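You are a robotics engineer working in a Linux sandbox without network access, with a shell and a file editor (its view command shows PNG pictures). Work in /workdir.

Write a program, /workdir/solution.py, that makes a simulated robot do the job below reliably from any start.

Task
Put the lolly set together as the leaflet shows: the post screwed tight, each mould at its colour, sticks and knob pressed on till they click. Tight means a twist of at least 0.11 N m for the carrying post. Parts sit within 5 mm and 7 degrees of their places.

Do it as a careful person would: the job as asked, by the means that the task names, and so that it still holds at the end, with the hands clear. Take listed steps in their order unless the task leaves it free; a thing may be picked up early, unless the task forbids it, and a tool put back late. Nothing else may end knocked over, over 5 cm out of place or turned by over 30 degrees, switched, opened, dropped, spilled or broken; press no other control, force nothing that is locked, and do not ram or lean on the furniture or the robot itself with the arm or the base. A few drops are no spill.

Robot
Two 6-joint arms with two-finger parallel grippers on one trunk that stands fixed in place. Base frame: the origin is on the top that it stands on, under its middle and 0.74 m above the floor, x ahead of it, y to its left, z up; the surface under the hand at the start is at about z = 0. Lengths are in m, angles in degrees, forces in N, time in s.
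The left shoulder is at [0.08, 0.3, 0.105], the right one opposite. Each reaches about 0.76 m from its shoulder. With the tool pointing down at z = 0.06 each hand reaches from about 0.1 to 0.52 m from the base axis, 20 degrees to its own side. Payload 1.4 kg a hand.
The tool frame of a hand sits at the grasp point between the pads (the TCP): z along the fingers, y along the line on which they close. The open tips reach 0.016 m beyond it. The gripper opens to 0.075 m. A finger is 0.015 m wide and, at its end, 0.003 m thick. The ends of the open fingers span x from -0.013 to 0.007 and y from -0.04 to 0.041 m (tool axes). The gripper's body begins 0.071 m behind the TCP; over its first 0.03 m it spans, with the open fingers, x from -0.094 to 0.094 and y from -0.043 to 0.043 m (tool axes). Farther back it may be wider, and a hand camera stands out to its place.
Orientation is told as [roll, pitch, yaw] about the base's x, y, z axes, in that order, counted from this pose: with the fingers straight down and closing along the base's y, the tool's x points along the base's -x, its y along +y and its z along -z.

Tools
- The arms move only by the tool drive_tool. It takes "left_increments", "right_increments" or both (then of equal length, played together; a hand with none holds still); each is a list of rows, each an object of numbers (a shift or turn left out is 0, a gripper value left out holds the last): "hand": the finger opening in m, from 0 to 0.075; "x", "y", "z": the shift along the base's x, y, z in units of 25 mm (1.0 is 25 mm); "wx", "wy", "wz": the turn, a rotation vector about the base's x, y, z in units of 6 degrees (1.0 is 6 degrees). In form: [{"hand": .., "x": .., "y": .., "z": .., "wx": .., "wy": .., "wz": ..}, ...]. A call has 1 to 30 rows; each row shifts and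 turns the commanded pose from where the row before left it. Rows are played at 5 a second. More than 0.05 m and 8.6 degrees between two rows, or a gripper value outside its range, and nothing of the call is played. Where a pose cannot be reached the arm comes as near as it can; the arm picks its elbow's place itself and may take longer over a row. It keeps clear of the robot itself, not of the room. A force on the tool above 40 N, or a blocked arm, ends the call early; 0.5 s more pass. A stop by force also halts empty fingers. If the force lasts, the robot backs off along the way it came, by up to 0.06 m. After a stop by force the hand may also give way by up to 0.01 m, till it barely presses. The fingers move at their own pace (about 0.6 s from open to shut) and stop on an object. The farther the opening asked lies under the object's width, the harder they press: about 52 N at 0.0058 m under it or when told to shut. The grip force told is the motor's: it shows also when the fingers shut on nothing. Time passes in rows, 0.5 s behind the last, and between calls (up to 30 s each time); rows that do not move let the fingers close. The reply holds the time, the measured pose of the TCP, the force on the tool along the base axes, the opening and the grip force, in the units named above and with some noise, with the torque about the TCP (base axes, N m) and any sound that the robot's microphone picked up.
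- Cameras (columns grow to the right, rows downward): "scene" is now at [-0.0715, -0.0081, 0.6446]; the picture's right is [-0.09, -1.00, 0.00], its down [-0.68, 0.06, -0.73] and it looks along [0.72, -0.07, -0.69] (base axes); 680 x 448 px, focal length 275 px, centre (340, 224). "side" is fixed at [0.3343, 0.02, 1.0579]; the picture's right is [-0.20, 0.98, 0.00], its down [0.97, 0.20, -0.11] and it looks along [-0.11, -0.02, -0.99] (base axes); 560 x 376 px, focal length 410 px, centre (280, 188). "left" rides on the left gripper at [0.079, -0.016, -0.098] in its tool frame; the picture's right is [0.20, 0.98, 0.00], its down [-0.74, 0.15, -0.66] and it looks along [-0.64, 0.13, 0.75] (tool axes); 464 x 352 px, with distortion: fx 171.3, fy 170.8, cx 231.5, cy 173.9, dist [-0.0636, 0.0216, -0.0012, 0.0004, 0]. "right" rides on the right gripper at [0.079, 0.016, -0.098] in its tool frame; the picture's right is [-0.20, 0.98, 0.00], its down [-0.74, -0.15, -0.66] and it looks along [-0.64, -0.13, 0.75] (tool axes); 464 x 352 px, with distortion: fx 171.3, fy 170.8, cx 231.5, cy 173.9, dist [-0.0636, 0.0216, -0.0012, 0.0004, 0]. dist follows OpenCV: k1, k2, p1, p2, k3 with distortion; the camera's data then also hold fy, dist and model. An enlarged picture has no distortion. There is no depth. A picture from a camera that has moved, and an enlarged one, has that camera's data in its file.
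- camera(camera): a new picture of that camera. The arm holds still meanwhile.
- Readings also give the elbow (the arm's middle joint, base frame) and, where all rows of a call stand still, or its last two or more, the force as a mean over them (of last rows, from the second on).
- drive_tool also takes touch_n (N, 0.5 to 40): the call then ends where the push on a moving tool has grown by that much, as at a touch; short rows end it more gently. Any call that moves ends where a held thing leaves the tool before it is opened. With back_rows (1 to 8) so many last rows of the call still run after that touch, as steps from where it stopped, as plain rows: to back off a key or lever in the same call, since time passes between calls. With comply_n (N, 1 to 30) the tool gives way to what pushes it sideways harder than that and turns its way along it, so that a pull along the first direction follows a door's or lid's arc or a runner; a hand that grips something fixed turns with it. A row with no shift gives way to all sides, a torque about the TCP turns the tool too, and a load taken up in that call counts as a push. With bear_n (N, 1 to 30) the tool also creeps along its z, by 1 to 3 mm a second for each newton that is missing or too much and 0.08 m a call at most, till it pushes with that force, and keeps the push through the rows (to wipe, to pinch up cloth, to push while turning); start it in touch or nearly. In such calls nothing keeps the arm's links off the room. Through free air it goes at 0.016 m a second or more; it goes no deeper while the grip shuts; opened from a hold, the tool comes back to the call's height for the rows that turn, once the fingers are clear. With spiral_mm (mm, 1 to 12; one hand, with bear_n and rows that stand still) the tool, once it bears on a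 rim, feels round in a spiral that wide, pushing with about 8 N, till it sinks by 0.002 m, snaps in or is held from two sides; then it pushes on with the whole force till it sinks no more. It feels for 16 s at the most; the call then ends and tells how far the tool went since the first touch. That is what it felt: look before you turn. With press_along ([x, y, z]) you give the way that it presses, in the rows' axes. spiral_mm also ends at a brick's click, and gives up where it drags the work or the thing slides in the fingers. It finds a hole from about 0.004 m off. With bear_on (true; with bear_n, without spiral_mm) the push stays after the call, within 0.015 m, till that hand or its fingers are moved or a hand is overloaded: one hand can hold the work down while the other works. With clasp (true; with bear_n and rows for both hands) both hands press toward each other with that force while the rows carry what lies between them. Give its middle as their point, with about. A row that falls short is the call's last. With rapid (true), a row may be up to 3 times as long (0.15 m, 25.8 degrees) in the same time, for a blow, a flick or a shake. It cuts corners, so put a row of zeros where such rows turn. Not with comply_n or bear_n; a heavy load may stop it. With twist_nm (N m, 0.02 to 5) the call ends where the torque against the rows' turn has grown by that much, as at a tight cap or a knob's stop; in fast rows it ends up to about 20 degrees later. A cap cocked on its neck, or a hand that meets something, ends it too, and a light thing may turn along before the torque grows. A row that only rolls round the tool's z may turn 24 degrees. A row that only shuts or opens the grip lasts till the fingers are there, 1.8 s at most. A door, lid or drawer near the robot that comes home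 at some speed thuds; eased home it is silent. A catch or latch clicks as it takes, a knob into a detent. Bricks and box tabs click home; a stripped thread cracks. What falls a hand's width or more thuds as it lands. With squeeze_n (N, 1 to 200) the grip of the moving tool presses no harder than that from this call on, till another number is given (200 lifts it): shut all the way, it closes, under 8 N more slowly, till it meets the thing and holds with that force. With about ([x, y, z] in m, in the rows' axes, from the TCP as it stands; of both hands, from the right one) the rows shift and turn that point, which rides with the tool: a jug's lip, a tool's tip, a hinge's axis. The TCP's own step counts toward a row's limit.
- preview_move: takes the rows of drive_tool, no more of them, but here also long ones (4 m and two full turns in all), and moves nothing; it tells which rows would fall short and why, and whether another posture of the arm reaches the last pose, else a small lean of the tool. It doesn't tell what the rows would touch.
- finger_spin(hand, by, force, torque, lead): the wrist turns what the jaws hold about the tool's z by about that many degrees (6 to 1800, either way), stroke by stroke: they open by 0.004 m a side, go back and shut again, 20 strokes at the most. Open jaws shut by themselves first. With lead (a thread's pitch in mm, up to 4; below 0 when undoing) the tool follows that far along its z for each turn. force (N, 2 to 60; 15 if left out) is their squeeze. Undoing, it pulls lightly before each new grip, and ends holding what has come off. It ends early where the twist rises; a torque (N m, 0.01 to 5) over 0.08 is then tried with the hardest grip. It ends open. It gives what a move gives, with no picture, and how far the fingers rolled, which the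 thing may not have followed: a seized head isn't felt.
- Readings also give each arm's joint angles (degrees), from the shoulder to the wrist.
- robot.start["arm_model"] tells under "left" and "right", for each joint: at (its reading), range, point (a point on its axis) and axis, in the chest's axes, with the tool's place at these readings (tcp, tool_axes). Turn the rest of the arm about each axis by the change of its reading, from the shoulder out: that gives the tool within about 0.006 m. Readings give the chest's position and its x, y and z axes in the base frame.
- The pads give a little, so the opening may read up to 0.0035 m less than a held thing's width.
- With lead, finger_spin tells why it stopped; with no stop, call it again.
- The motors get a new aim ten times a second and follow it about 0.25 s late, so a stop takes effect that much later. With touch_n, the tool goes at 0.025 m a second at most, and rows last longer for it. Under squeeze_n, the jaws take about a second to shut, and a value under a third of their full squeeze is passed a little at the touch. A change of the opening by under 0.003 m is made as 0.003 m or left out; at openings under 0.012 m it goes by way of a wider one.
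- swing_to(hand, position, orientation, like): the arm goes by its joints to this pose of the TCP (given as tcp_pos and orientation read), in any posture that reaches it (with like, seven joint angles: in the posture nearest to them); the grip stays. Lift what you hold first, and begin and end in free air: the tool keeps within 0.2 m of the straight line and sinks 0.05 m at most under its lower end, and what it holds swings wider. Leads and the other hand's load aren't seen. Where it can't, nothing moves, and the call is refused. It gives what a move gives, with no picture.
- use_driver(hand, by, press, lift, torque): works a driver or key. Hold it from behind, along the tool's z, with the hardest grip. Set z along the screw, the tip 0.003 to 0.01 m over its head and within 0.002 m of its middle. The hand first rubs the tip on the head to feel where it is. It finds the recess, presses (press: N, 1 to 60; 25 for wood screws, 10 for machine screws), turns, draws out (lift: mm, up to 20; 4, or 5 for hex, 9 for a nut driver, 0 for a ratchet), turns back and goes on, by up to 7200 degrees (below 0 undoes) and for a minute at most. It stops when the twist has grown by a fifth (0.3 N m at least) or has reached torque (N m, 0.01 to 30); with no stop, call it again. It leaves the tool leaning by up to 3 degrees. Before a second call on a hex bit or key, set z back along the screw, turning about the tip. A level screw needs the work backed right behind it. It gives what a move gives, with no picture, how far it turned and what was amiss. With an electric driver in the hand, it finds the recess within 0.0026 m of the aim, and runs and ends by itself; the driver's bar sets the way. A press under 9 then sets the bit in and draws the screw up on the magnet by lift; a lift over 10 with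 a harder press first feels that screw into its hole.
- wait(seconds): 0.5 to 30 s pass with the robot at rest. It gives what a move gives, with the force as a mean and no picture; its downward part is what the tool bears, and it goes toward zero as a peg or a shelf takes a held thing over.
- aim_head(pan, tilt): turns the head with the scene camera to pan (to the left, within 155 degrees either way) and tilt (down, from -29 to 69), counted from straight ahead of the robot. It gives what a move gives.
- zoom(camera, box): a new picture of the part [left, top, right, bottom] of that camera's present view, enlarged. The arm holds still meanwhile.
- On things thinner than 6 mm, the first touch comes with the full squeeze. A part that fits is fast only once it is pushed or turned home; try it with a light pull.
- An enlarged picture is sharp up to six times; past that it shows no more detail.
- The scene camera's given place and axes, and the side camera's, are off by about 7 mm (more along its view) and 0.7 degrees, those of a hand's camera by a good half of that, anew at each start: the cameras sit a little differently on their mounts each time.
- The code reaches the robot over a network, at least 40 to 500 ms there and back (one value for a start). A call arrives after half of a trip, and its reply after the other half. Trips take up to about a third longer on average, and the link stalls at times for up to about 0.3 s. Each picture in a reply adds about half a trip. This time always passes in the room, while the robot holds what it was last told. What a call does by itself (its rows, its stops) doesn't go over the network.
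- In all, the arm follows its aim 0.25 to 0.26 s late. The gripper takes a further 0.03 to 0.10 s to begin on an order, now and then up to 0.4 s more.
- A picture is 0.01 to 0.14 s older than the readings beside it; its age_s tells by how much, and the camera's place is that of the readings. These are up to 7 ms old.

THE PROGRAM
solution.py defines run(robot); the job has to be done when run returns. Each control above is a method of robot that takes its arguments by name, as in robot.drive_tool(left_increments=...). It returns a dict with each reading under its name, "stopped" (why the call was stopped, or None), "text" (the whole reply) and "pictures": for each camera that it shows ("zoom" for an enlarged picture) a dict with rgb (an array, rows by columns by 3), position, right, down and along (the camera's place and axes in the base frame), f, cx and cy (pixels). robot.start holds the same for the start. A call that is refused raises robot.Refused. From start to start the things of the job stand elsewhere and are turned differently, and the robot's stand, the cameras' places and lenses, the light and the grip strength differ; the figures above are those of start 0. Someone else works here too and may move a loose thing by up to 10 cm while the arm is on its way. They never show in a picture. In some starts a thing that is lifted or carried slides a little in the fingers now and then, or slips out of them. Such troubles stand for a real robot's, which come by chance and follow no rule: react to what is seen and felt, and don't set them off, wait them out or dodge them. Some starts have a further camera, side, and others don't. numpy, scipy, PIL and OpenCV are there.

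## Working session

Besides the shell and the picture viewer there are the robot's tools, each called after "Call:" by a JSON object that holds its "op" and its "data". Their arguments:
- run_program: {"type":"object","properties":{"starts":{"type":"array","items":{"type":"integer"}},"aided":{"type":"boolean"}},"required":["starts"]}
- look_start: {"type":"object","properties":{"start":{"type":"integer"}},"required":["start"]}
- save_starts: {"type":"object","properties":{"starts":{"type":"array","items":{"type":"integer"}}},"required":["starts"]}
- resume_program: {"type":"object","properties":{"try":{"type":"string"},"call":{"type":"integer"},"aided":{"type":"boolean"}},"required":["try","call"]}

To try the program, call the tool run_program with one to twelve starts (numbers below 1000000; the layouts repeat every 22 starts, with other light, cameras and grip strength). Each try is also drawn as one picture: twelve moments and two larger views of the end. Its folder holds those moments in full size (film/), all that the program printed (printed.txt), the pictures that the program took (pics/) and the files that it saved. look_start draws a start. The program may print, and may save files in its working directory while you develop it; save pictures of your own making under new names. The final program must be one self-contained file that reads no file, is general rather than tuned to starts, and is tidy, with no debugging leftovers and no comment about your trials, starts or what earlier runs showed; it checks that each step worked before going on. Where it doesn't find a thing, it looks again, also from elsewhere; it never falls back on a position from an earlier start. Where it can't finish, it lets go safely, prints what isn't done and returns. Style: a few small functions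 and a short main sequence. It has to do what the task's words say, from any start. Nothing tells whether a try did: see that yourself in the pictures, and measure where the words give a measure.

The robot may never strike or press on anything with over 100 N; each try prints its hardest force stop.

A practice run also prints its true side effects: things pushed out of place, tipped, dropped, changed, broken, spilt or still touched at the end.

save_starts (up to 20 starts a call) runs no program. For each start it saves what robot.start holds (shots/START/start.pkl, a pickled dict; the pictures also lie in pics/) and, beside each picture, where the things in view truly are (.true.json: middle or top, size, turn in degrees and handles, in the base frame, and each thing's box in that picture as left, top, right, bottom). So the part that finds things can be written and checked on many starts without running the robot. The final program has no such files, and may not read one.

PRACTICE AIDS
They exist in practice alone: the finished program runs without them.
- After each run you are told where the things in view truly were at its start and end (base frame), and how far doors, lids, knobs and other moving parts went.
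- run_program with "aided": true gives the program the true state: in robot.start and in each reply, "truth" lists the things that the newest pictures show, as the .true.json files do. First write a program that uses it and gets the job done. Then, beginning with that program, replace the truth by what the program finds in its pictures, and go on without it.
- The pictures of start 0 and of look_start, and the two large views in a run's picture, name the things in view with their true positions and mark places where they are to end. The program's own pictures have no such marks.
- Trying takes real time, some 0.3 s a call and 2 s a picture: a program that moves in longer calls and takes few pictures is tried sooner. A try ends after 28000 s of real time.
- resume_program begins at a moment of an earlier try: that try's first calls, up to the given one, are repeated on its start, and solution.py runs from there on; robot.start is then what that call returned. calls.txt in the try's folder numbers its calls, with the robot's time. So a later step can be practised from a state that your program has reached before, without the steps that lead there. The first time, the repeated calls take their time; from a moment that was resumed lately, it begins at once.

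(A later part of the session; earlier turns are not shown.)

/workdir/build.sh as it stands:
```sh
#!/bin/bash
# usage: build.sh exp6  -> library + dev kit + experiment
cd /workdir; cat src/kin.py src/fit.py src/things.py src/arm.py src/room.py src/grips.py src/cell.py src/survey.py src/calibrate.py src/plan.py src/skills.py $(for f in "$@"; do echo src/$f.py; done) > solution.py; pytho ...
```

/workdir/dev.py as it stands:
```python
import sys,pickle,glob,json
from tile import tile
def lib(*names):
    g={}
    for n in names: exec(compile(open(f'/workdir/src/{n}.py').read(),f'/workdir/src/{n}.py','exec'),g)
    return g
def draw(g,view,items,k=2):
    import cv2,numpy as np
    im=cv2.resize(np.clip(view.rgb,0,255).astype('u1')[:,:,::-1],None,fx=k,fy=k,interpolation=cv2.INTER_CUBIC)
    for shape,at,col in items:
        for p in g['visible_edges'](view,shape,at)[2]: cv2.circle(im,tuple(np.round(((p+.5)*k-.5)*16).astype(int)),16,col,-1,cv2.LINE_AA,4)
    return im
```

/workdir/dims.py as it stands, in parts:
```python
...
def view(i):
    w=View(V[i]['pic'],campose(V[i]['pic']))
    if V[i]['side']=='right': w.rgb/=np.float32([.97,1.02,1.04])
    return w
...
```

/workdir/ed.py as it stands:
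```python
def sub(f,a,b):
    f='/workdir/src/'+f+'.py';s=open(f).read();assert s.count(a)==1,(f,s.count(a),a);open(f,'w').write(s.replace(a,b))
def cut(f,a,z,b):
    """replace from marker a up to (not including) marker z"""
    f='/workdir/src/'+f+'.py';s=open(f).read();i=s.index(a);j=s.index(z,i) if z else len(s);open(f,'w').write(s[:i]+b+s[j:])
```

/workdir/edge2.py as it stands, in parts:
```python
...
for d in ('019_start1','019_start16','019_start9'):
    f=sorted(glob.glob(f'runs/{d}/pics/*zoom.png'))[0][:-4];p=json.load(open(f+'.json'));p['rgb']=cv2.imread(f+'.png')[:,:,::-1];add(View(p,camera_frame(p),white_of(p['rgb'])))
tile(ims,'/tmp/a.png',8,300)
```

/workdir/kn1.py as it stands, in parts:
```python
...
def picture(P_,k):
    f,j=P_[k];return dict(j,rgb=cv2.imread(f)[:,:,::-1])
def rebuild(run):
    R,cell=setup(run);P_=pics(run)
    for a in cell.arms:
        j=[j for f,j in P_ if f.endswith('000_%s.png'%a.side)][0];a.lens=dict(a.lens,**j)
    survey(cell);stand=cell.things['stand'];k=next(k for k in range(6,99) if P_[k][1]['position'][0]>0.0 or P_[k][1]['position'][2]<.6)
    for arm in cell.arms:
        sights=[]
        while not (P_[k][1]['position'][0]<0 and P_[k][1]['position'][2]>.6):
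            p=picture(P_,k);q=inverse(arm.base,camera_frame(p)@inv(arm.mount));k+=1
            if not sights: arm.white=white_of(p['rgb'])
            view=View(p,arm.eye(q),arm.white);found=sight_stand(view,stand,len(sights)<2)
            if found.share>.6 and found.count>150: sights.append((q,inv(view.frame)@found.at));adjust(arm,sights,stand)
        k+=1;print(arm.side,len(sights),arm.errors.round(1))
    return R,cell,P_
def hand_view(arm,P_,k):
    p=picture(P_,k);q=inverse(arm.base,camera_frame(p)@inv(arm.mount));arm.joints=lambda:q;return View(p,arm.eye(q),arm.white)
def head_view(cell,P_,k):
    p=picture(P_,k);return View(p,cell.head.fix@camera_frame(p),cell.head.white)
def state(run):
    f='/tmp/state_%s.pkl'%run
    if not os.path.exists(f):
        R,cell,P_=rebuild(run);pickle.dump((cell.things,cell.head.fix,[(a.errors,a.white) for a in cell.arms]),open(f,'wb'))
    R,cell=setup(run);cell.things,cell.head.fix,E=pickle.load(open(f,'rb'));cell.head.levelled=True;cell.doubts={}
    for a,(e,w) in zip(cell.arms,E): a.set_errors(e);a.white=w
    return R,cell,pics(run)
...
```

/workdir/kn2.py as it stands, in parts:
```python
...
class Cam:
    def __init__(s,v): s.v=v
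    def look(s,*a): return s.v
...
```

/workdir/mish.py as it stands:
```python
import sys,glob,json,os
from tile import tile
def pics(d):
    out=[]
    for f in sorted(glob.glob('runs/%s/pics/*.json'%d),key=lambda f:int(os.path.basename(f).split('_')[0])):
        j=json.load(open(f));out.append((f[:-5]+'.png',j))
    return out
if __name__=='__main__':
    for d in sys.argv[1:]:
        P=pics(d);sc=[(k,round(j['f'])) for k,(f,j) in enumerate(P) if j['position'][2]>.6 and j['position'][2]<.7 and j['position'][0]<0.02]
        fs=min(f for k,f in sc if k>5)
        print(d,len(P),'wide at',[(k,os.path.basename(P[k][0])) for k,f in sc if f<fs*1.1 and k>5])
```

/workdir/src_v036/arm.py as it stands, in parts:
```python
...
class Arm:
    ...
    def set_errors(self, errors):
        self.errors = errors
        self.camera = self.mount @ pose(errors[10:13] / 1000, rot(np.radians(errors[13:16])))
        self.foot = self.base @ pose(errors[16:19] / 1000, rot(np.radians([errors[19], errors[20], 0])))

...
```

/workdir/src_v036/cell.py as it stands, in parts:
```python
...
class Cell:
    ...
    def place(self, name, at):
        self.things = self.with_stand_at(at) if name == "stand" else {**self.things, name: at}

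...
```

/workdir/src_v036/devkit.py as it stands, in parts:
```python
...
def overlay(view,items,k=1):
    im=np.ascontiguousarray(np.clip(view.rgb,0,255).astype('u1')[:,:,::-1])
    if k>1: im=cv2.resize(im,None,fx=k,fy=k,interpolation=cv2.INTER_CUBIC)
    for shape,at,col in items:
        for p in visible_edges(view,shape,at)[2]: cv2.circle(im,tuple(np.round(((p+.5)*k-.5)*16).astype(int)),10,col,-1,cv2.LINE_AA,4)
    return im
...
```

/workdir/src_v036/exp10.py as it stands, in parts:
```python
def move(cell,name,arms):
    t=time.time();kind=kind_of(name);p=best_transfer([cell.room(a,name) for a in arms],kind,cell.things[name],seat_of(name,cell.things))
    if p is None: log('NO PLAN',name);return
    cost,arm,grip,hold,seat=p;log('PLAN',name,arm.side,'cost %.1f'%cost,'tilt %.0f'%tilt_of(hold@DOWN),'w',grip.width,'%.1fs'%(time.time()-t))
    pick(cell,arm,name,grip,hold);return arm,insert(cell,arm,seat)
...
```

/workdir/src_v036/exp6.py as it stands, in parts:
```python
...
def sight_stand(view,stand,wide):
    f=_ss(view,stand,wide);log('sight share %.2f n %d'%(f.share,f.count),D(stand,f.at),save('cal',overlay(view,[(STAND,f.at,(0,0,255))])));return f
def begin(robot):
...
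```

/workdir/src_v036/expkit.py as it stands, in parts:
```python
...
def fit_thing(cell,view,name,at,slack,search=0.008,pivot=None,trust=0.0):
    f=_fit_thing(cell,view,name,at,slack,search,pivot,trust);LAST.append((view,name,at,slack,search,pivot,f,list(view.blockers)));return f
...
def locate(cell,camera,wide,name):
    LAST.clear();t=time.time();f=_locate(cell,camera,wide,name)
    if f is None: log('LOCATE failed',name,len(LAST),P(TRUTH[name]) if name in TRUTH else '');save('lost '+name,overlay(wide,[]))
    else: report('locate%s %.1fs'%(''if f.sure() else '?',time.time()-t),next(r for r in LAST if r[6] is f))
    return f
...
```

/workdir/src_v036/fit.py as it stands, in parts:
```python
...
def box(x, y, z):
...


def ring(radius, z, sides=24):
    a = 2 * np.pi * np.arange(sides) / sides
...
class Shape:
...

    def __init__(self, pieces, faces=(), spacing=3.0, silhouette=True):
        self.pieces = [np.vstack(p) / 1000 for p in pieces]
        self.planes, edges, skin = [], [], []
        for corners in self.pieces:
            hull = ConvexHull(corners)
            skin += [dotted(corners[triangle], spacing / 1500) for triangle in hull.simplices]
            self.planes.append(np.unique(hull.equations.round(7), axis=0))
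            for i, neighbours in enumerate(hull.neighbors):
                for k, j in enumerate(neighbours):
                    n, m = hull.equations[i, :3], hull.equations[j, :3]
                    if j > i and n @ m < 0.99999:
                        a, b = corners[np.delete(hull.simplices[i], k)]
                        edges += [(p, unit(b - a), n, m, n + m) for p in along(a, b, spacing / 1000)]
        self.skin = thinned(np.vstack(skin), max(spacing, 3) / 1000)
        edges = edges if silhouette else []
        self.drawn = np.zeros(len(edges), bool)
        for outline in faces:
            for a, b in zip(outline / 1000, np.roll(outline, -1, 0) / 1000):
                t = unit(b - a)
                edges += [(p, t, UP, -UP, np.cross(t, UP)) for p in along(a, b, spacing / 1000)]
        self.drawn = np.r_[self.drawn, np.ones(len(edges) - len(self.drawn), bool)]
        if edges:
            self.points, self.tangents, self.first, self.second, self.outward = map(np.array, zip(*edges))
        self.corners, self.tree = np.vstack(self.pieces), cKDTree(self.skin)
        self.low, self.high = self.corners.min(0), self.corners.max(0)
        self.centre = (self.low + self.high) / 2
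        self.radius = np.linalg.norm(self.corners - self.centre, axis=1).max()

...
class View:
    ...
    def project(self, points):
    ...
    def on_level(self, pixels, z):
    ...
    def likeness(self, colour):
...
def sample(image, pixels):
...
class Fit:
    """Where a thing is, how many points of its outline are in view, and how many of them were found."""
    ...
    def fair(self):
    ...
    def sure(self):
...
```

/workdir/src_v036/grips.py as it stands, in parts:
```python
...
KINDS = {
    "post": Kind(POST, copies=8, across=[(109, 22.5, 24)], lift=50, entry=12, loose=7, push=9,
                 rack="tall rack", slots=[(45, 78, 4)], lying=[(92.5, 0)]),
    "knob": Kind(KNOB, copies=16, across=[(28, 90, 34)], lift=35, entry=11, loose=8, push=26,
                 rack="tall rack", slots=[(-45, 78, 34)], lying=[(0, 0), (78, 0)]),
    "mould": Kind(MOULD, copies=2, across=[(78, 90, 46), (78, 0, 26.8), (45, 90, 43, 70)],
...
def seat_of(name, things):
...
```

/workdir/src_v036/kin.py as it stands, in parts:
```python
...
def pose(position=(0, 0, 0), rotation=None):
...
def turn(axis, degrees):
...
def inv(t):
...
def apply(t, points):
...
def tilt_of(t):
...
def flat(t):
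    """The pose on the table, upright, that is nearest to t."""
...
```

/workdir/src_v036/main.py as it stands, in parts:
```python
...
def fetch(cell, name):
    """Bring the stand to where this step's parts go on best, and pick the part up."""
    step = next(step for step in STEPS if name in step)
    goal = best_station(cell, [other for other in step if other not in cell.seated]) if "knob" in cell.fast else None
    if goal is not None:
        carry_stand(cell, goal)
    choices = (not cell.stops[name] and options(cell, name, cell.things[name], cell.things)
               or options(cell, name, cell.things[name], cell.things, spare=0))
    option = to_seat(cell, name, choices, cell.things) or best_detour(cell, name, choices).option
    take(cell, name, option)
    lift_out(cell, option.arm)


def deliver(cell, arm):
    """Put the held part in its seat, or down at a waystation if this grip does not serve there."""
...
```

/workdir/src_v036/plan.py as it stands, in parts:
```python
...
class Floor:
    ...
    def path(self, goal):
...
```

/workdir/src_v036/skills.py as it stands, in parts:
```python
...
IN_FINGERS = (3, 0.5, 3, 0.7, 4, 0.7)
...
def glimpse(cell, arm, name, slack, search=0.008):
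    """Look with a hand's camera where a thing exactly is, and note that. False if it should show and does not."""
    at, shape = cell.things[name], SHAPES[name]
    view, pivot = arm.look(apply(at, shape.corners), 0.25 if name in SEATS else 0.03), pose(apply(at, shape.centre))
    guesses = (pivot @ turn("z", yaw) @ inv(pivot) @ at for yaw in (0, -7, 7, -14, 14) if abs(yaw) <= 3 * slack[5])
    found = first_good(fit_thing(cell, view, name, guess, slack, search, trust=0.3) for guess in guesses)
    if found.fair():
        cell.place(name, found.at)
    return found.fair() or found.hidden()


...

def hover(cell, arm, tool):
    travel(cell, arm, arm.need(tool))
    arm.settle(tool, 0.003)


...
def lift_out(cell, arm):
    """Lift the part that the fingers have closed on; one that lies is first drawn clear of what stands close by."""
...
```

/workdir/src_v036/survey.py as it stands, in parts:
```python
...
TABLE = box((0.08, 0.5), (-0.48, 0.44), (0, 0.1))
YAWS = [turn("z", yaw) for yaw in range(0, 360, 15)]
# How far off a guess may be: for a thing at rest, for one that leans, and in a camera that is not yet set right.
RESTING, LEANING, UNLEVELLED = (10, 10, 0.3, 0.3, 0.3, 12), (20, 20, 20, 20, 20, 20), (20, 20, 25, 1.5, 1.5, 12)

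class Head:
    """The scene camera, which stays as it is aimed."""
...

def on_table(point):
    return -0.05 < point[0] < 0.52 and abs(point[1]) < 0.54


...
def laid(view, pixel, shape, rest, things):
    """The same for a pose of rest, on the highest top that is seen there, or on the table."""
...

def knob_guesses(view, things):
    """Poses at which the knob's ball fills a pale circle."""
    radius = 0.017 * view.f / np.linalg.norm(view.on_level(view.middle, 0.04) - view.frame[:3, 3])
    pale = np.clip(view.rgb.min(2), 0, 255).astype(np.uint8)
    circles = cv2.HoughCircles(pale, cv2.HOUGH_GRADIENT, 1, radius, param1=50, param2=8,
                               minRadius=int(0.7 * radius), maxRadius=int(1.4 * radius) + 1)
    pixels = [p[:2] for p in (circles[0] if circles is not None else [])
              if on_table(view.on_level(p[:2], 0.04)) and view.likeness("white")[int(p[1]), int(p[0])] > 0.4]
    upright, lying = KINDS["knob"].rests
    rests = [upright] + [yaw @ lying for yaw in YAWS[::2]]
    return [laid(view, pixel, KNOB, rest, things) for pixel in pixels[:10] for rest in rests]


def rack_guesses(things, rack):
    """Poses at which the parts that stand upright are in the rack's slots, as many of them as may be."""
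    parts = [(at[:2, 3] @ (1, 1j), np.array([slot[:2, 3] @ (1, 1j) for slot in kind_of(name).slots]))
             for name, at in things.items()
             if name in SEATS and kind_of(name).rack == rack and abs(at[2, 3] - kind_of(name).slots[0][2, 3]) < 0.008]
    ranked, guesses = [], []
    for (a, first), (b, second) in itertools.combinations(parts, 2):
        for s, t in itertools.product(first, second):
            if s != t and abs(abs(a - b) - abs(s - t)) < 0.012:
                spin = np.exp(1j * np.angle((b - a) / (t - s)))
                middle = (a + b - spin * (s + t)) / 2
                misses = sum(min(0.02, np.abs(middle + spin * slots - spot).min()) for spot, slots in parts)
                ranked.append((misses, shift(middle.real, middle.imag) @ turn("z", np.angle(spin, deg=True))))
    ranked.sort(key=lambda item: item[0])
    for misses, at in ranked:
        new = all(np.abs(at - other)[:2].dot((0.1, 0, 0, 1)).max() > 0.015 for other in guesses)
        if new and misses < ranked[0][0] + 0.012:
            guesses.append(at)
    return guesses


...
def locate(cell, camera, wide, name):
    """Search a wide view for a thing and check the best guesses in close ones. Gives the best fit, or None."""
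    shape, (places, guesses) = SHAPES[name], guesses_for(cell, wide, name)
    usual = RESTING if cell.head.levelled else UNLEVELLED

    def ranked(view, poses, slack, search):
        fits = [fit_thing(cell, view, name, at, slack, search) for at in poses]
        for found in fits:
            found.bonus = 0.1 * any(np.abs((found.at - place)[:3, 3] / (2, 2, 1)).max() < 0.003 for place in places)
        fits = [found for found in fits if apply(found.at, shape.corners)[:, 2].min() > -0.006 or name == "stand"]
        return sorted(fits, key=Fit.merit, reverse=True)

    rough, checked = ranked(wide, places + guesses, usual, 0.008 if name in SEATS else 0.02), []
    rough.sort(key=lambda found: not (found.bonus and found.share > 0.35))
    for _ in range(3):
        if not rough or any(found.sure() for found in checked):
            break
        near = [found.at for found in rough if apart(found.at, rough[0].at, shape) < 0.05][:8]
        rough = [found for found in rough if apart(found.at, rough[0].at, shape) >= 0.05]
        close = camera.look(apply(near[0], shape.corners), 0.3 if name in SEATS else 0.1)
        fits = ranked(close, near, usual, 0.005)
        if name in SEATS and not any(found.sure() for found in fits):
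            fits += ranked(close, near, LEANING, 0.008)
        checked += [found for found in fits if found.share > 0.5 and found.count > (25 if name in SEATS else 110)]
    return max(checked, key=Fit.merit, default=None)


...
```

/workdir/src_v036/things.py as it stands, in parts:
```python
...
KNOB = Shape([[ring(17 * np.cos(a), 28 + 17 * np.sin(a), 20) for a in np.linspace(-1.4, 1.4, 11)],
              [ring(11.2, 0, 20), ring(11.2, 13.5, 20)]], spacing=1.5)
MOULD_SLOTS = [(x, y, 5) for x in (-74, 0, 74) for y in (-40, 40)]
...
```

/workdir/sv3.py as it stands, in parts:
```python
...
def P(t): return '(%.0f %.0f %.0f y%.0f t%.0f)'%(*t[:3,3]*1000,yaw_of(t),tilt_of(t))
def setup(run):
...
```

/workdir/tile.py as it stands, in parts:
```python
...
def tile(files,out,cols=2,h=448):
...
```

View /tmp/m1.png

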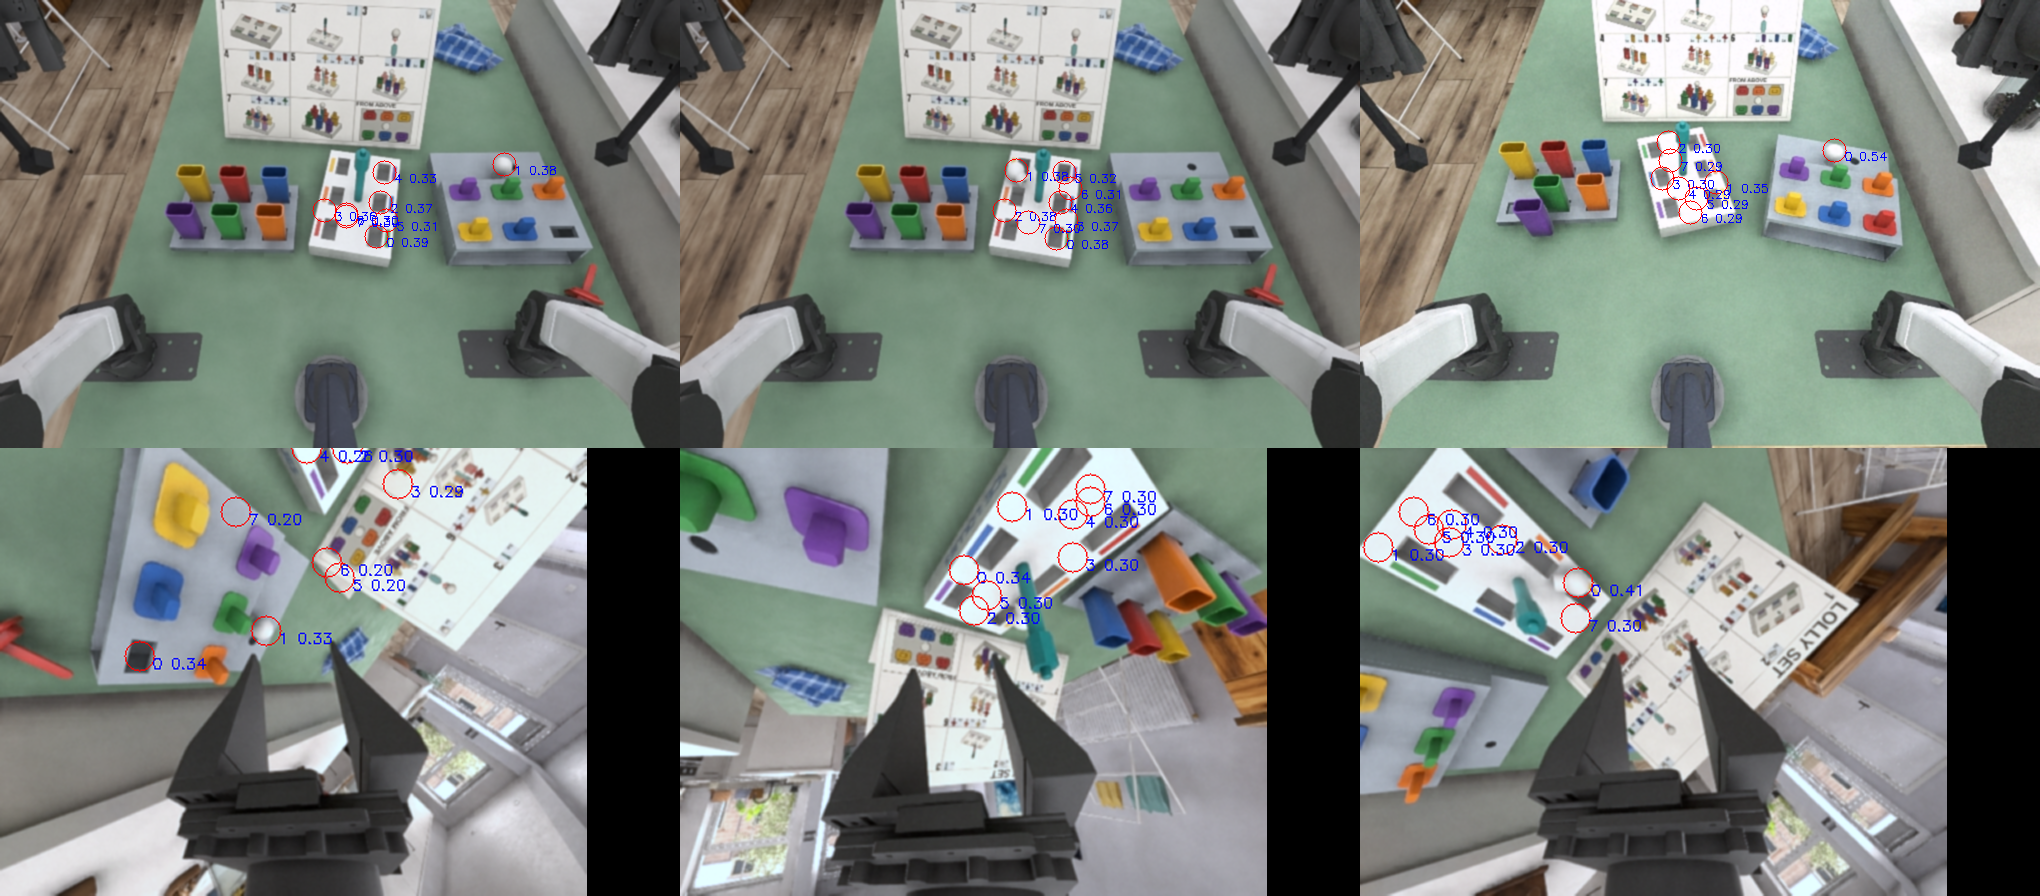

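```bash
cd /workdir && python - <<'E'
from ed import *
sub('fit','def __init__(self, pieces, faces=(), spacing=3.0, silhouette=True):','def __init__(self, pieces, faces=(), spacing=3.0, silhouette=True, centre=None):')
sub('fit','self.centre = (self.low + self.high) / 2','self.centre = (self.low + self.high) / 2 if centre is None else np.array(centre) / 1000')
sub('things','ring(11.2, 13.5, 20)]], spacing=1.5)','ring(11.2, 13.5, 20)]], spacing=1.5, centre=(0, 0, 28))')
sub('survey','''YAWS = [turn("z", yaw) for yaw in range(0, 360, 15)]
''','''YAWS = [turn("z", yaw) for yaw in range(0, 360, 15)]
KNOB_RESTS = KINDS["knob"].rests[:1] + [yaw @ KINDS["knob"].rests[1] for yaw in YAWS]
''')
cut('survey','def knob_guesses','def rack_guesses','''def knob_guesses(view, things):
    """Poses at which the knob's ball fills a pale, even disc that has an edge all round."""
    pixels = np.stack(np.meshgrid(*[np.arange(0, size, 2.0) for size in view.size]), -1)
    places, pale = view.on_level(pixels, 0.05), view.likeness("white")
    radius = 0.017 * view.f / np.maximum(apply(inv(view.frame), places)[..., 2:], 0.1)
    core, inner, outer = (np.array([sample(pale, pixels + radius * spoke) for spoke in ring(size, 0, 16)[:, :2]])
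                          for size in (0.35, 0.6, 1.3))
    uneven = 0.75 * np.abs(np.diff(inner, 2, axis=0)).mean(0) + 0.45 * np.abs(core - inner).mean(0)
    score = np.percentile(np.abs(inner - outer), 15, axis=0) + 0.3 * core.min(0) - uneven
    score = (score * on_table(places) * (core.mean(0) > 0.3)).astype(np.float32)
    peaks = (score > 0) & (score == cv2.dilate(score, np.ones((9, 9))))
    return [laid(view, pixel, KNOB, rest, things) for pixel in pixels[peaks][np.argsort(-score[peaks])[:3]]
            for rest in KNOB_RESTS[::2]]


def by_its_neck(cell, view, found, poses):
    """The knob's ball looks the same however it lies, so give the fit that explains the most edges beside it."""
    def evidence(other):
        return 2.5 * other.count - 1.5 * other.shown + 4 * (tilt_of(other.at) < 15) + 2 * (other is found)

    others = [fit_thing(cell, view, "knob", at, (2, 2, 1, 4, 4, 4), 0.003, trust=0.3) for at in poses]
    return max([found] + others, key=evidence)


''')
sub('survey','''def on_table(point):
    return -0.05 < point[0] < 0.52 and abs(point[1]) < 0.54
''','''def on_table(points):
    return (np.abs(points[..., :2] - (0.235, 0)) < (0.285, 0.54)).all(-1)
''')
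sub('survey','''            fits += ranked(close, near, LEANING, 0.008)
''','''            fits = sorted(fits + ranked(close, near, LEANING, 0.008), key=Fit.merit, reverse=True)
        if name == "knob" and fits and not fits[0].bonus:
            ball = close.project(apply(fits[0].at, KNOB.centre))
            poses = [laid(close, ball, KNOB, rest, cell.things) for rest in KNOB_RESTS]
            fits = [by_its_neck(cell, close, fits[0], poses)]
''')
sub('skills','''    if found.fair():
        arm.held = inv(tool) @ found.at
''','''    if found.fair() and name == "knob":
        poses = [pose(apply(found.at, KNOB.centre) - apply(rest, KNOB.centre)) @ rest for rest in KNOB_RESTS]
        found = by_its_neck(cell, view, found, poses)
    if found.fair():
        arm.held = inv(tool) @ found.at
''')
E
grep -n "\.centre" src/{fit,room,grips,cell,survey,plan,skills,main,calibrate}.py | cut -c1-170; grep -n "knob\|LIFT_OUT\|INSERT\|errors" runs/035_start251/log.txt | head -30 | cut -c1-260
```

```text
src/fit.py:67:        self.centre = (self.low + self.high) / 2 if centre is None else np.array(centre) / 1000
src/fit.py:68:        self.radius = np.linalg.norm(self.corners - self.centre, axis=1).max()
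src/fit.py:220:    pivot = guess @ pose(shape.centre) if pivot is None else pivot
src/survey.py:69:    middle = apply(at, shape.centre)
src/survey.py:78:        spot = [*apply(at, shape.centre)[:2], level]
src/survey.py:176:    pivot = pose(apply(at, SHAPES[name].centre)) if pivot is None else pivot
src/survey.py:182:    sight = apply(at, shape.centre) - eye
src/survey.py:185:        middle = apply(place, other.centre) - eye
src/survey.py:195:    return np.linalg.norm(apply(a, shape.centre) - apply(b, shape.centre))
src/survey.py:222:            ball = close.project(apply(fits[0].at, KNOB.centre))
src/plan.py:115:    return shift(*(spot - apply(at, shape.centre)[:2])) @ at
src/skills.py:12:    view, pivot = arm.look(apply(at, shape.corners), 0.25 if name in SEATS else 0.03), pose(apply(at, shape.centre))
src/skills.py:34:        poses = [pose(apply(found.at, KNOB.centre) - apply(rest, KNOB.centre)) @ rest for rest in KNOB_RESTS]
src/calibrate.py:70:    for posture in viewpoints(arm, room, apply(stand, STAND.centre), 12):
10:  14.0 #17 fit locate 3.8s knob pic 5 share 0.99 n 83/84 moved [-0.2 -0.3 0.0 | 0.0 0.0 -0.9] vs truth 
51: 194.7 #107 seated 0 fast 0 errors [ 0.13  0.12 -0.09  1.78 -0.7   2.91  0.04  0.02  0.28 -1.19  4.12  3.2   1.42 -0.12 -0.26 -0.28  4.88 -7.73 -1.26  0.19 -0.58] [ 0.63  0.58  0.46  4.59  2.73 -1.77  0.03  0.04  0.27 -1.05 -1.6   1.78 -2.35 -0.1  -0.02 -0.
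59: 213.3 #116 > LIFT_OUT  right:post
64: 220.4 #120 > INSERT  right:post
174: 530.2 #280 > FETCH  knob
175: 530.2 #280 > TAKE  knob right tilt45 w34 cost2.2
177: 544.6 #286 fit hand1 knob pic 29 share 0.95 n 84/88 moved [-0.0 -2.1 -0.1 | 0.1 0.2 0.6] vs truth 
180: 550.4 #289 fit hand1 knob pic 30 share 0.93 n 64/69 moved [0.0 -1.0 0.2 | -0.1 0.1 -0.0] vs truth 
181: 554.8 #291 > LIFT_OUT  right:knob
183: 561.2 #294 fit hand1 knob pic 31 share 0.97 n 71/73 moved [-0.9 0.6 -0.0 | -0.1 -0.1 -0.0] vs truth 
184: 561.2 #294 > DELIVER  right:knob
186: 561.2 #295 > INSERT  right:knob
188: 570.1 #299 fit hand1 knob pic 33 share 0.93 n 68/73 moved [-0.2 0.1 0.1 | 0.3 -0.2 -0.0] vs truth 
190: 570.1 #300 > LOWER  right:knob (329.8 -8.3 158.6 y-0.9 t0.0) 0.0110 0.0080
193: 581.0 #304 > SINK right:knob (329.5 -8.4 185.2 y-135.7 t135.5) 0
198: 591.2 #308 > SINK right:knob (329.5 -8.4 185.2 y-135.7 t135.5) 2.5000
201: 593.5 #309 > PRESS_HOME right:knob (329.5 -8.4 185.2 y-135.7 t135.5)
204: 607.4 #312 > LET_GO  right:knob
206: 616.4 #317 fit hand1 knob pic 35 share 0.97 n 105/108 moved [-0.7 1.1 -0.3 | -0.6 0.7 0.2] vs truth 
216: 646.0 #329 > LIFT_OUT  left:yellow mould
221: 653.1 #333 > INSERT  left:yellow mould
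250: 737.3 #370 > LIFT_OUT  left:orange mould
255: 744.1 #374 > INSERT  left:orange mould
289: 833.3 #413 > LIFT_OUT  left:red mould
294: 840.3 #417 > INSERT  left:red mould
323: 901.6 #444 > TAKE  knob right tilt40 w34 cost0.0
326: 920.1 #450 fit hand1 knob pic 57 share 0.95 n 101/106 moved [2.4 -0.1 0.2 | 0.1 0.2 2.4] vs truth 
329: 926.2 #453 fit hand1 knob pic 58 share 0.96 n 95/99 moved [-1.1 0.9 0.3 | -0.0 0.0 0.2] vs truth 
330: 930.5 #455 > CARRY_ALONG  right:knob (0.1 1.7 184.8 y-177.3 t140.4) [(329.1 -7.9 0.0 y-1.9 t0.0) (319.1 -7.9 0.0 y-1.9 t0.0) (309.1 -7.9 0.0 y-1.9 t0.0)]
335: 951.8 #460 > LET_GO  right:knob
```

```bash
cd /workdir && python - <<'E'
from ed import *
sub('skills','''    if found.fair() and name == "knob":
        poses = [pose(apply(found.at, KNOB.centre) - apply(rest, KNOB.centre)) @ rest for rest in KNOB_RESTS]
        found = by_its_neck(cell, view, found, poses)
''','')
sub('skills','''def hover(cell, arm, tool):''','''def check_neck(cell, arm):
    """Look whether the neck of the knob that has just been lifted points another way than was thought."""
    tool = arm.tool()
    view = arm.look(apply(tool @ arm.held, KNOB.centre + box(*[(-0.02, 0.02)] * 3)), 0.1)
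    found = fit_thing(cell, view, "knob", tool @ arm.held, IN_FINGERS, 0.006, tool, trust=0.3)
    poses = [pose(apply(found.at, KNOB.centre) - apply(rest, KNOB.centre)) @ rest for rest in KNOB_RESTS]
    best = by_its_neck(cell, view, found, poses)
    if best.sure() and tilt_of(inv(found.at) @ best.at) > 12:
        arm.held = inv(tool) @ best.at


def hover(cell, arm, tool):''')
sub('main','''    lift_out(cell, option.arm)
''','''    lift_out(cell, option.arm)
    if name == "knob":
        check_neck(cell, option.arm)
''')
E
cat > kn7.py <<'E'
from kn1 import *
def zooms(run):
    calls=[int(l.split()[0]) for l in open(f'runs/{run}/calls.txt') if l.split()[-1]=='zoom'];P_=pics(run)
    ks=[k for k,(f,j) in enumerate(P_) if f.endswith('zoom.png')];assert len(ks)==len(calls);return dict(zip(calls,ks)),P_
def ev(o): return 2.5*o.count-1.5*o.shown+4*(tilt_of(o.at)<15)
for d in sorted(glob.glob('runs/03[45]_*')):
    run=os.path.basename(d);L=open(d+'/log.txt').read().split('\n');Z,P_=zooms(run);R,cell=setup(run);cell.things={}
    e=next(l for l in L if 'errors [' in l);i=L.index(e);E=re.findall(r'\[([^\]]*)\]',' '.join(L[i:i+3]))[:2]
    for a,x in zip(cell.arms,E):
        j=[j for f,j in P_ if f.endswith('000_%s.png'%a.side)][0];a.lens=dict(a.lens,**j);a.set_errors(np.array(x.split(),float))
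    for i,l in enumerate(L):
        if 'LIFT_OUT' in l and 'knob' in l:
            arm=cell.arms['right' in l];n=int(next(m for m in L[i:] if 'fit hand' in m).split('#')[1].split()[0])
            v=hand_view(arm,P_,Z[n]);arm.reply=dict(arm.reply,**{arm.side+'_width':.033});tool=arm.tool()
            at=pose(apply(tool,(-.002,0,0))-(0,0,.028));at=fit_thing(cell,v,'knob',at,(5,2,5,1,3,1),.012,tool,trust=.3).at
            found=fit_thing(cell,v,'knob',at,IN_FINGERS,.006,tool,trust=.3)
            poses=[pose(apply(found.at,KNOB.centre)-apply(r,KNOB.centre))@r for r in KNOB_RESTS]
            O=[fit_thing(cell,v,'knob',at,(2,2,1,4,4,4),.003,trust=.3) for at in poses]
            print(run,'share %.2f'%found.share,'found %.0f upright %.0f other %.0f'%(ev(found)+2,ev(O[0]),max(map(ev,O[1:]))),'tilt %.0f'%tilt_of(inv(found.at)@by_its_neck(cell,v,found,poses).at))
E
python kn7.py
```

```text
034_start242 share 0.86 found 58 upright 57 other 37 tilt 0
034_start243 share 0.96 found 78 upright 78 other 35 tilt 0
034_start244 share 0.92 found 69 upright 67 other 22 tilt 0
034_start245 share 0.83 found 54 upright 58 other 30 tilt 0
034_start246 share 0.92 found 71 upright 76 other 47 tilt 0
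034_start247 share 0.93 found 75 upright 70 other 57 tilt 0
034_start248 share 0.93 found 78 upright 75 other 29 tilt 0
034_start249 share 0.99 found 82 upright 79 other 34 tilt 0
034_start250 share 0.88 found 66 upright 64 other 48 tilt 0
034_start253 share 0.86 found 59 upright 57 other 45 tilt 0
034_start254 share 0.94 found 75 upright 74 other 48 tilt 0
034_start255 share 0.87 found 62 upright 60 other 52 tilt 0
035_start251 share 0.97 found 81 upright 78 other 42 tilt 0
035_start252 share 0.96 found 84 upright 82 other 51 tilt 0
035_start256 share 0.98 found 87 upright 85 other 51 tilt 0
035_start257 share 0.99 found 85 upright 83 other 57 tilt 0
035_start258 share 0.94 found 78 upright 77 other 16 tilt 0
035_start259 share 0.95 found 81 upright 76 other 39 tilt 0
035_start260 share 0.83 found 52 upright 56 other 28 tilt 0
035_start261 share 0.95 found 79 upright 80 other 45 tilt 0
035_start262 share 0.98 found 82 upright 78 other 58 tilt 0
035_start263 share 0.96 found 79 upright 73 other 47 tilt 0
035_start267 share 0.85 found 58 upright 53 other 39 tilt 0
035_start277 share 0.94 found 74 upright 70 other 47 tilt 0
```

```bash
cd /workdir && cat > kn8.py <<'E'
from kn1 import *
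class Cam:
    def __init__(s,v): s.v=v
    def look(s,*a): return s.v
ims=[]
for run,pairs in (('036_start291',[(89,90),(100,102),(107,108),(107,109),(107,110),(74,None),(100,None)]),('036_start290',[(66,67),(66,68),(66,69),(66,None)])):
    R,cell,P_=state(run);arm=cell.arms[1]
    cell.things['post']=seat_of('post',cell.things);cell.seated=['post'];del cell.things['knob']
    def V(k): return head_view(cell,P_,k) if P_[k][1]['position'][2]>.6 else hand_view(arm,P_,k)
    k0=72 if '291' in run else 64
    cell.place('stand',flat(fit_thing(cell,V(k0),'stand',cell.things['stand'],RESTING,.03).at))
    for a,b in pairs:
        arm.joints=lambda:arm.park
        w=V(a)
        if b is None:
            R.Z=[picture(P_,a)];R.lens=dict(R.lens,rgb=R.lens['rgb']);cam=cell.head;last=[];look=Head.look
            class C2:
                def look(s,*x): last.append(cell.head.look(*x));return last[-1]
            t=time.time();f=locate(cell,C2(),w,'knob');c=last[0]
        else: c=V(b);t=time.time();f=locate(cell,Cam(c),w,'knob')
        print(run,a,b,f and (P(f.at),apply(f.at,KNOB.centre).round(3),'%.2f %d'%(f.share,f.count),f.sure()),'%.1fs'%(time.time()-t))
        ims.append(overlay(c,[(KNOB,f.at,(0,0,255))] if f else []))
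tile(ims,'/tmp/m1.png',4,330)
E
python kn8.py
```

```text
036_start291 89 90 ('(377 -333 34 y-2 t0)', array([ 0.377, -0.333,  0.062]), '0.93 75', np.True_) 1.2s
036_start291 100 102 ('(356 -37 45 y125 t78)', array([ 0.378, -0.021,  0.051]), '0.87 92', np.True_) 1.7s
036_start291 107 108 None 1.0s
036_start291 107 109 None 1.1s
036_start291 107 110 None 1.3s
036_start291 74 None ('(378 -332 34 y-0 t1)', array([ 0.378, -0.332,  0.062]), '0.61 57', np.False_) 2.6s
036_start291 100 None ('(357 -37 45 y125 t78)', array([ 0.379, -0.022,  0.051]), '0.66 70', np.False_) 2.5s
036_start290 66 67 None 1.4s
036_start290 66 68 ('(412 -284 34 y0 t0)', array([ 0.412, -0.284,  0.062]), '0.93 91', np.True_) 1.1s
036_start290 66 69 ('(412 -285 34 y-1 t1)', array([ 0.413, -0.285,  0.062]), '0.96 104', np.True_) 1.3s
036_start290 66 None ('(413 -284 34 y-1 t0)', array([ 0.413, -0.284,  0.062]), '0.75 78', np.False_) 1.9s
```

View /tmp/m1.png

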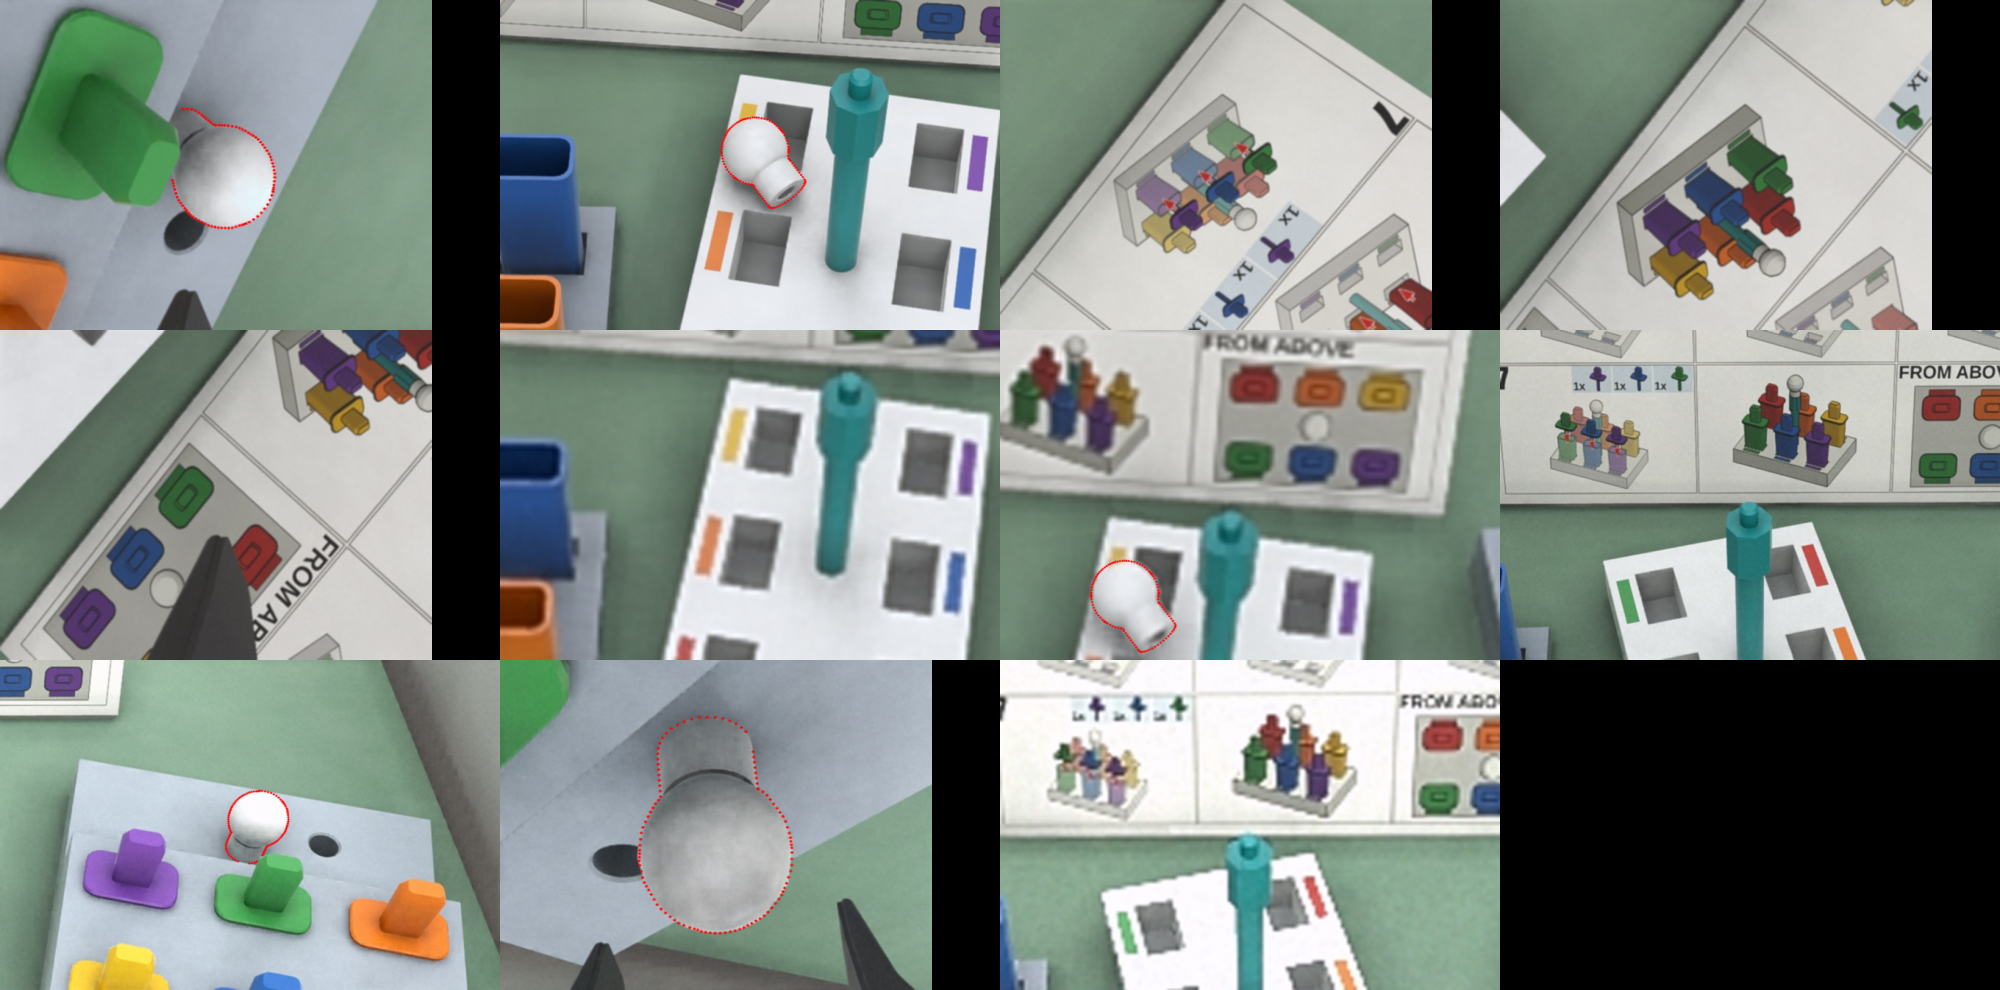

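```bash
cd /workdir && ./build.sh main && awk 'length>120' solution.py; (OMP_NUM_THREADS=1 python sv3.py $(ls runs | grep "^036_") > /tmp/a.txt 2>&1 & OMP_NUM_THREADS=1 python sv3.py $(ls runs | grep "^035_") > /tmp/b.txt 2>&1; wait); cat /tmp/a.txt /tmp/b.txt | cut -c1-220; sed -n 20,80p mock.py | cut -c1-200
```

```text
036_start286 14s 21 off [ 14. -12.  -0.] MISSING [] BAD [] DOUBT {}
036_start287 15s 21 off [ -0. -10.  -0.] MISSING [] BAD [] DOUBT {}
036_start288 14s 21 off [ 6.  2. -0.] MISSING [] BAD [] DOUBT {}
036_start289 13s 21 off [-1. -5. -0.] MISSING [] BAD [] DOUBT {}
036_start290 14s 21 off [ 1. -1. -0.] MISSING [] BAD [] DOUBT {}
036_start291 19s 26 off [ 1. -8. -0.] MISSING ['red stick'] BAD [] DOUBT {'red stick': None}
036_start292 15s 21 off [-7. -4. -0.] MISSING [] BAD [] DOUBT {}
036_start293 16s 26 off [ 3.  6. -0.] MISSING [] BAD [] DOUBT {'purple mould': np.float64(0.76)}
036_start294 13s 21 off [-2.  3. -0.] MISSING [] BAD [] DOUBT {}
036_start295 14s 21 off [  4. -11.  -0.] MISSING [] BAD [] DOUBT {}
036_start296 14s 21 off [-0.  8. -0.] MISSING [] BAD [] DOUBT {}
036_start297 18s 26 off [12. -1. -0.] MISSING [] BAD [] DOUBT {'red stick': np.float64(0.69)}
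035_start251 14s 21 off [ 0. -4. -0.] MISSING [] BAD [] DOUBT {}
035_start252 15s 21 off [-8.  5. -0.] MISSING [] BAD [] DOUBT {}
035_start256 15s 21 off [ 2.  0. -0.] MISSING [] BAD [] DOUBT {}
035_start257 14s 21 off [-0. -1. -0.] MISSING [] BAD [] DOUBT {}
035_start258 14s 21 off [ 9. -3. -0.] MISSING [] BAD [] DOUBT {}
035_start259 15s 21 off [-4. -3. -0.] MISSING [] BAD [] DOUBT {}
035_start260 15s 21 off [-2. -1. -0.] MISSING [] BAD [] DOUBT {}
035_start261 14s 21 off [  2. -12.  -0.] MISSING [] BAD [] DOUBT {}
035_start262 13s 21 off [-4. 10. -0.] MISSING [] BAD [] DOUBT {}
035_start263 14s 21 off [-1.  4. -0.] MISSING [] BAD [] DOUBT {}
035_start267 15s 21 off [-12. -19.  -0.] MISSING [] BAD [] DOUBT {}
035_start277 19s 26 off [ 9. -0. -0.] MISSING ['red stick'] BAD [] DOUBT {'red stick': None}
    T['counter']=shift(y=EDGE[s%22])
    return T
class Fake:
    Refused=KeyError
    def __init__(s,st): s.start=load(st);s.r={k:v for k,v in s.start.items() if k!='pictures'};s.t=0;s.want=0;s.turned=0;s.n=0
    def drive_tool(s,**kw):
        side=list(kw)[0].split('_')[0];rows=kw[side+'_increments'];arm=next(a for a in s.cell.arms if a.side==side);s.t+=.2*len(rows)+.8;s.n+=1
        assert 0<len(rows)<=30
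        r=dict(s.r,stopped=None,text='',**{side+'_wrist_force':[0,0,0]});t=forward(arm.base,arm.aim);r[side+'_tcp_pos']=t[:3,3];r[side+'_orientation']=Rotation.from_matrix(t[:3,:3]@DOWN[:3,:3].T).as_e
        if 'hand' in rows[0]: r[side+'_width']=rows[0]['hand'] or s.want
        if arm.holds=='post' and arm.push>5: s.turned-=sum(x.get('wz',0) for x in rows)*6
        r[side+'_moment']=[0,0,.05+.3*(s.turned>1050)];s.r=dict(r)
        if arm.push==7 and most_push(arm.tool())>=kind_of(arm.holds).push: r['heard']='snap'
        return r
def sim(s):
    robot=Fake(s);out=[];t0=time.time();T=things_of(s)
    def survey(cell):
        robot.cell=cell
        for a in cell.arms: g['park'](cell,a);a.calibrated=True
        if not cell.things: cell.things=dict(T)
        cell.doubts={}
    def Cell2(r): c=Cell(r);robot.cell=c;return c
    def take2(cell,name,o):
        robot.want=o.grip.width;out.append('%s:%s%.0f'%(name[0]+name.split()[-1][0],o.arm.side[0],tilt_of(o.hold@DOWN)));take(cell,name,o)
    def carry2(cell,goal): out.append('|'+P(goal));carry_stand(cell,goal)
    def down2(cell,arm): n=arm.holds;set_down(cell,arm);out.append('via'+P(cell.things[n]))
    def note(*a):
        tb=sys.exc_info()[2];out.append('\n   '+' '.join(map(str,a))+(' @'+'>'.join('%s:%d'%(f.name,f.lineno) for f in traceback.extract_tb(tb)[1:] if 'src' in f.filename) if tb else ''))
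        if sum('Looking' in o for o in out)>3: raise RuntimeError
    head=types.SimpleNamespace(look=lambda *a:None)
    g.update(survey=survey,Cell=Cell2,take=take2,carry_stand=carry2,set_down=down2,Head=lambda r:head,sight=lambda *a:None,glimpse=lambda *a:True,sight_held=lambda *a:True,still_there=lambda *a:True,f
             ORDER=[n for n in ORDER if n in T],STEPS=[[n for n in st if n in T] for st in STEPS])
    try: g['run'](robot)
    except Exception: out.append(traceback.format_exc()[-300:])
    print(s,'cpu %.0fs sim %.0fs calls %d'%(time.time()-t0,robot.t,robot.n),' '.join(out),flush=True)
if __name__=='__main__':
    for s in map(int,sys.argv[1:]): sim(s)
```

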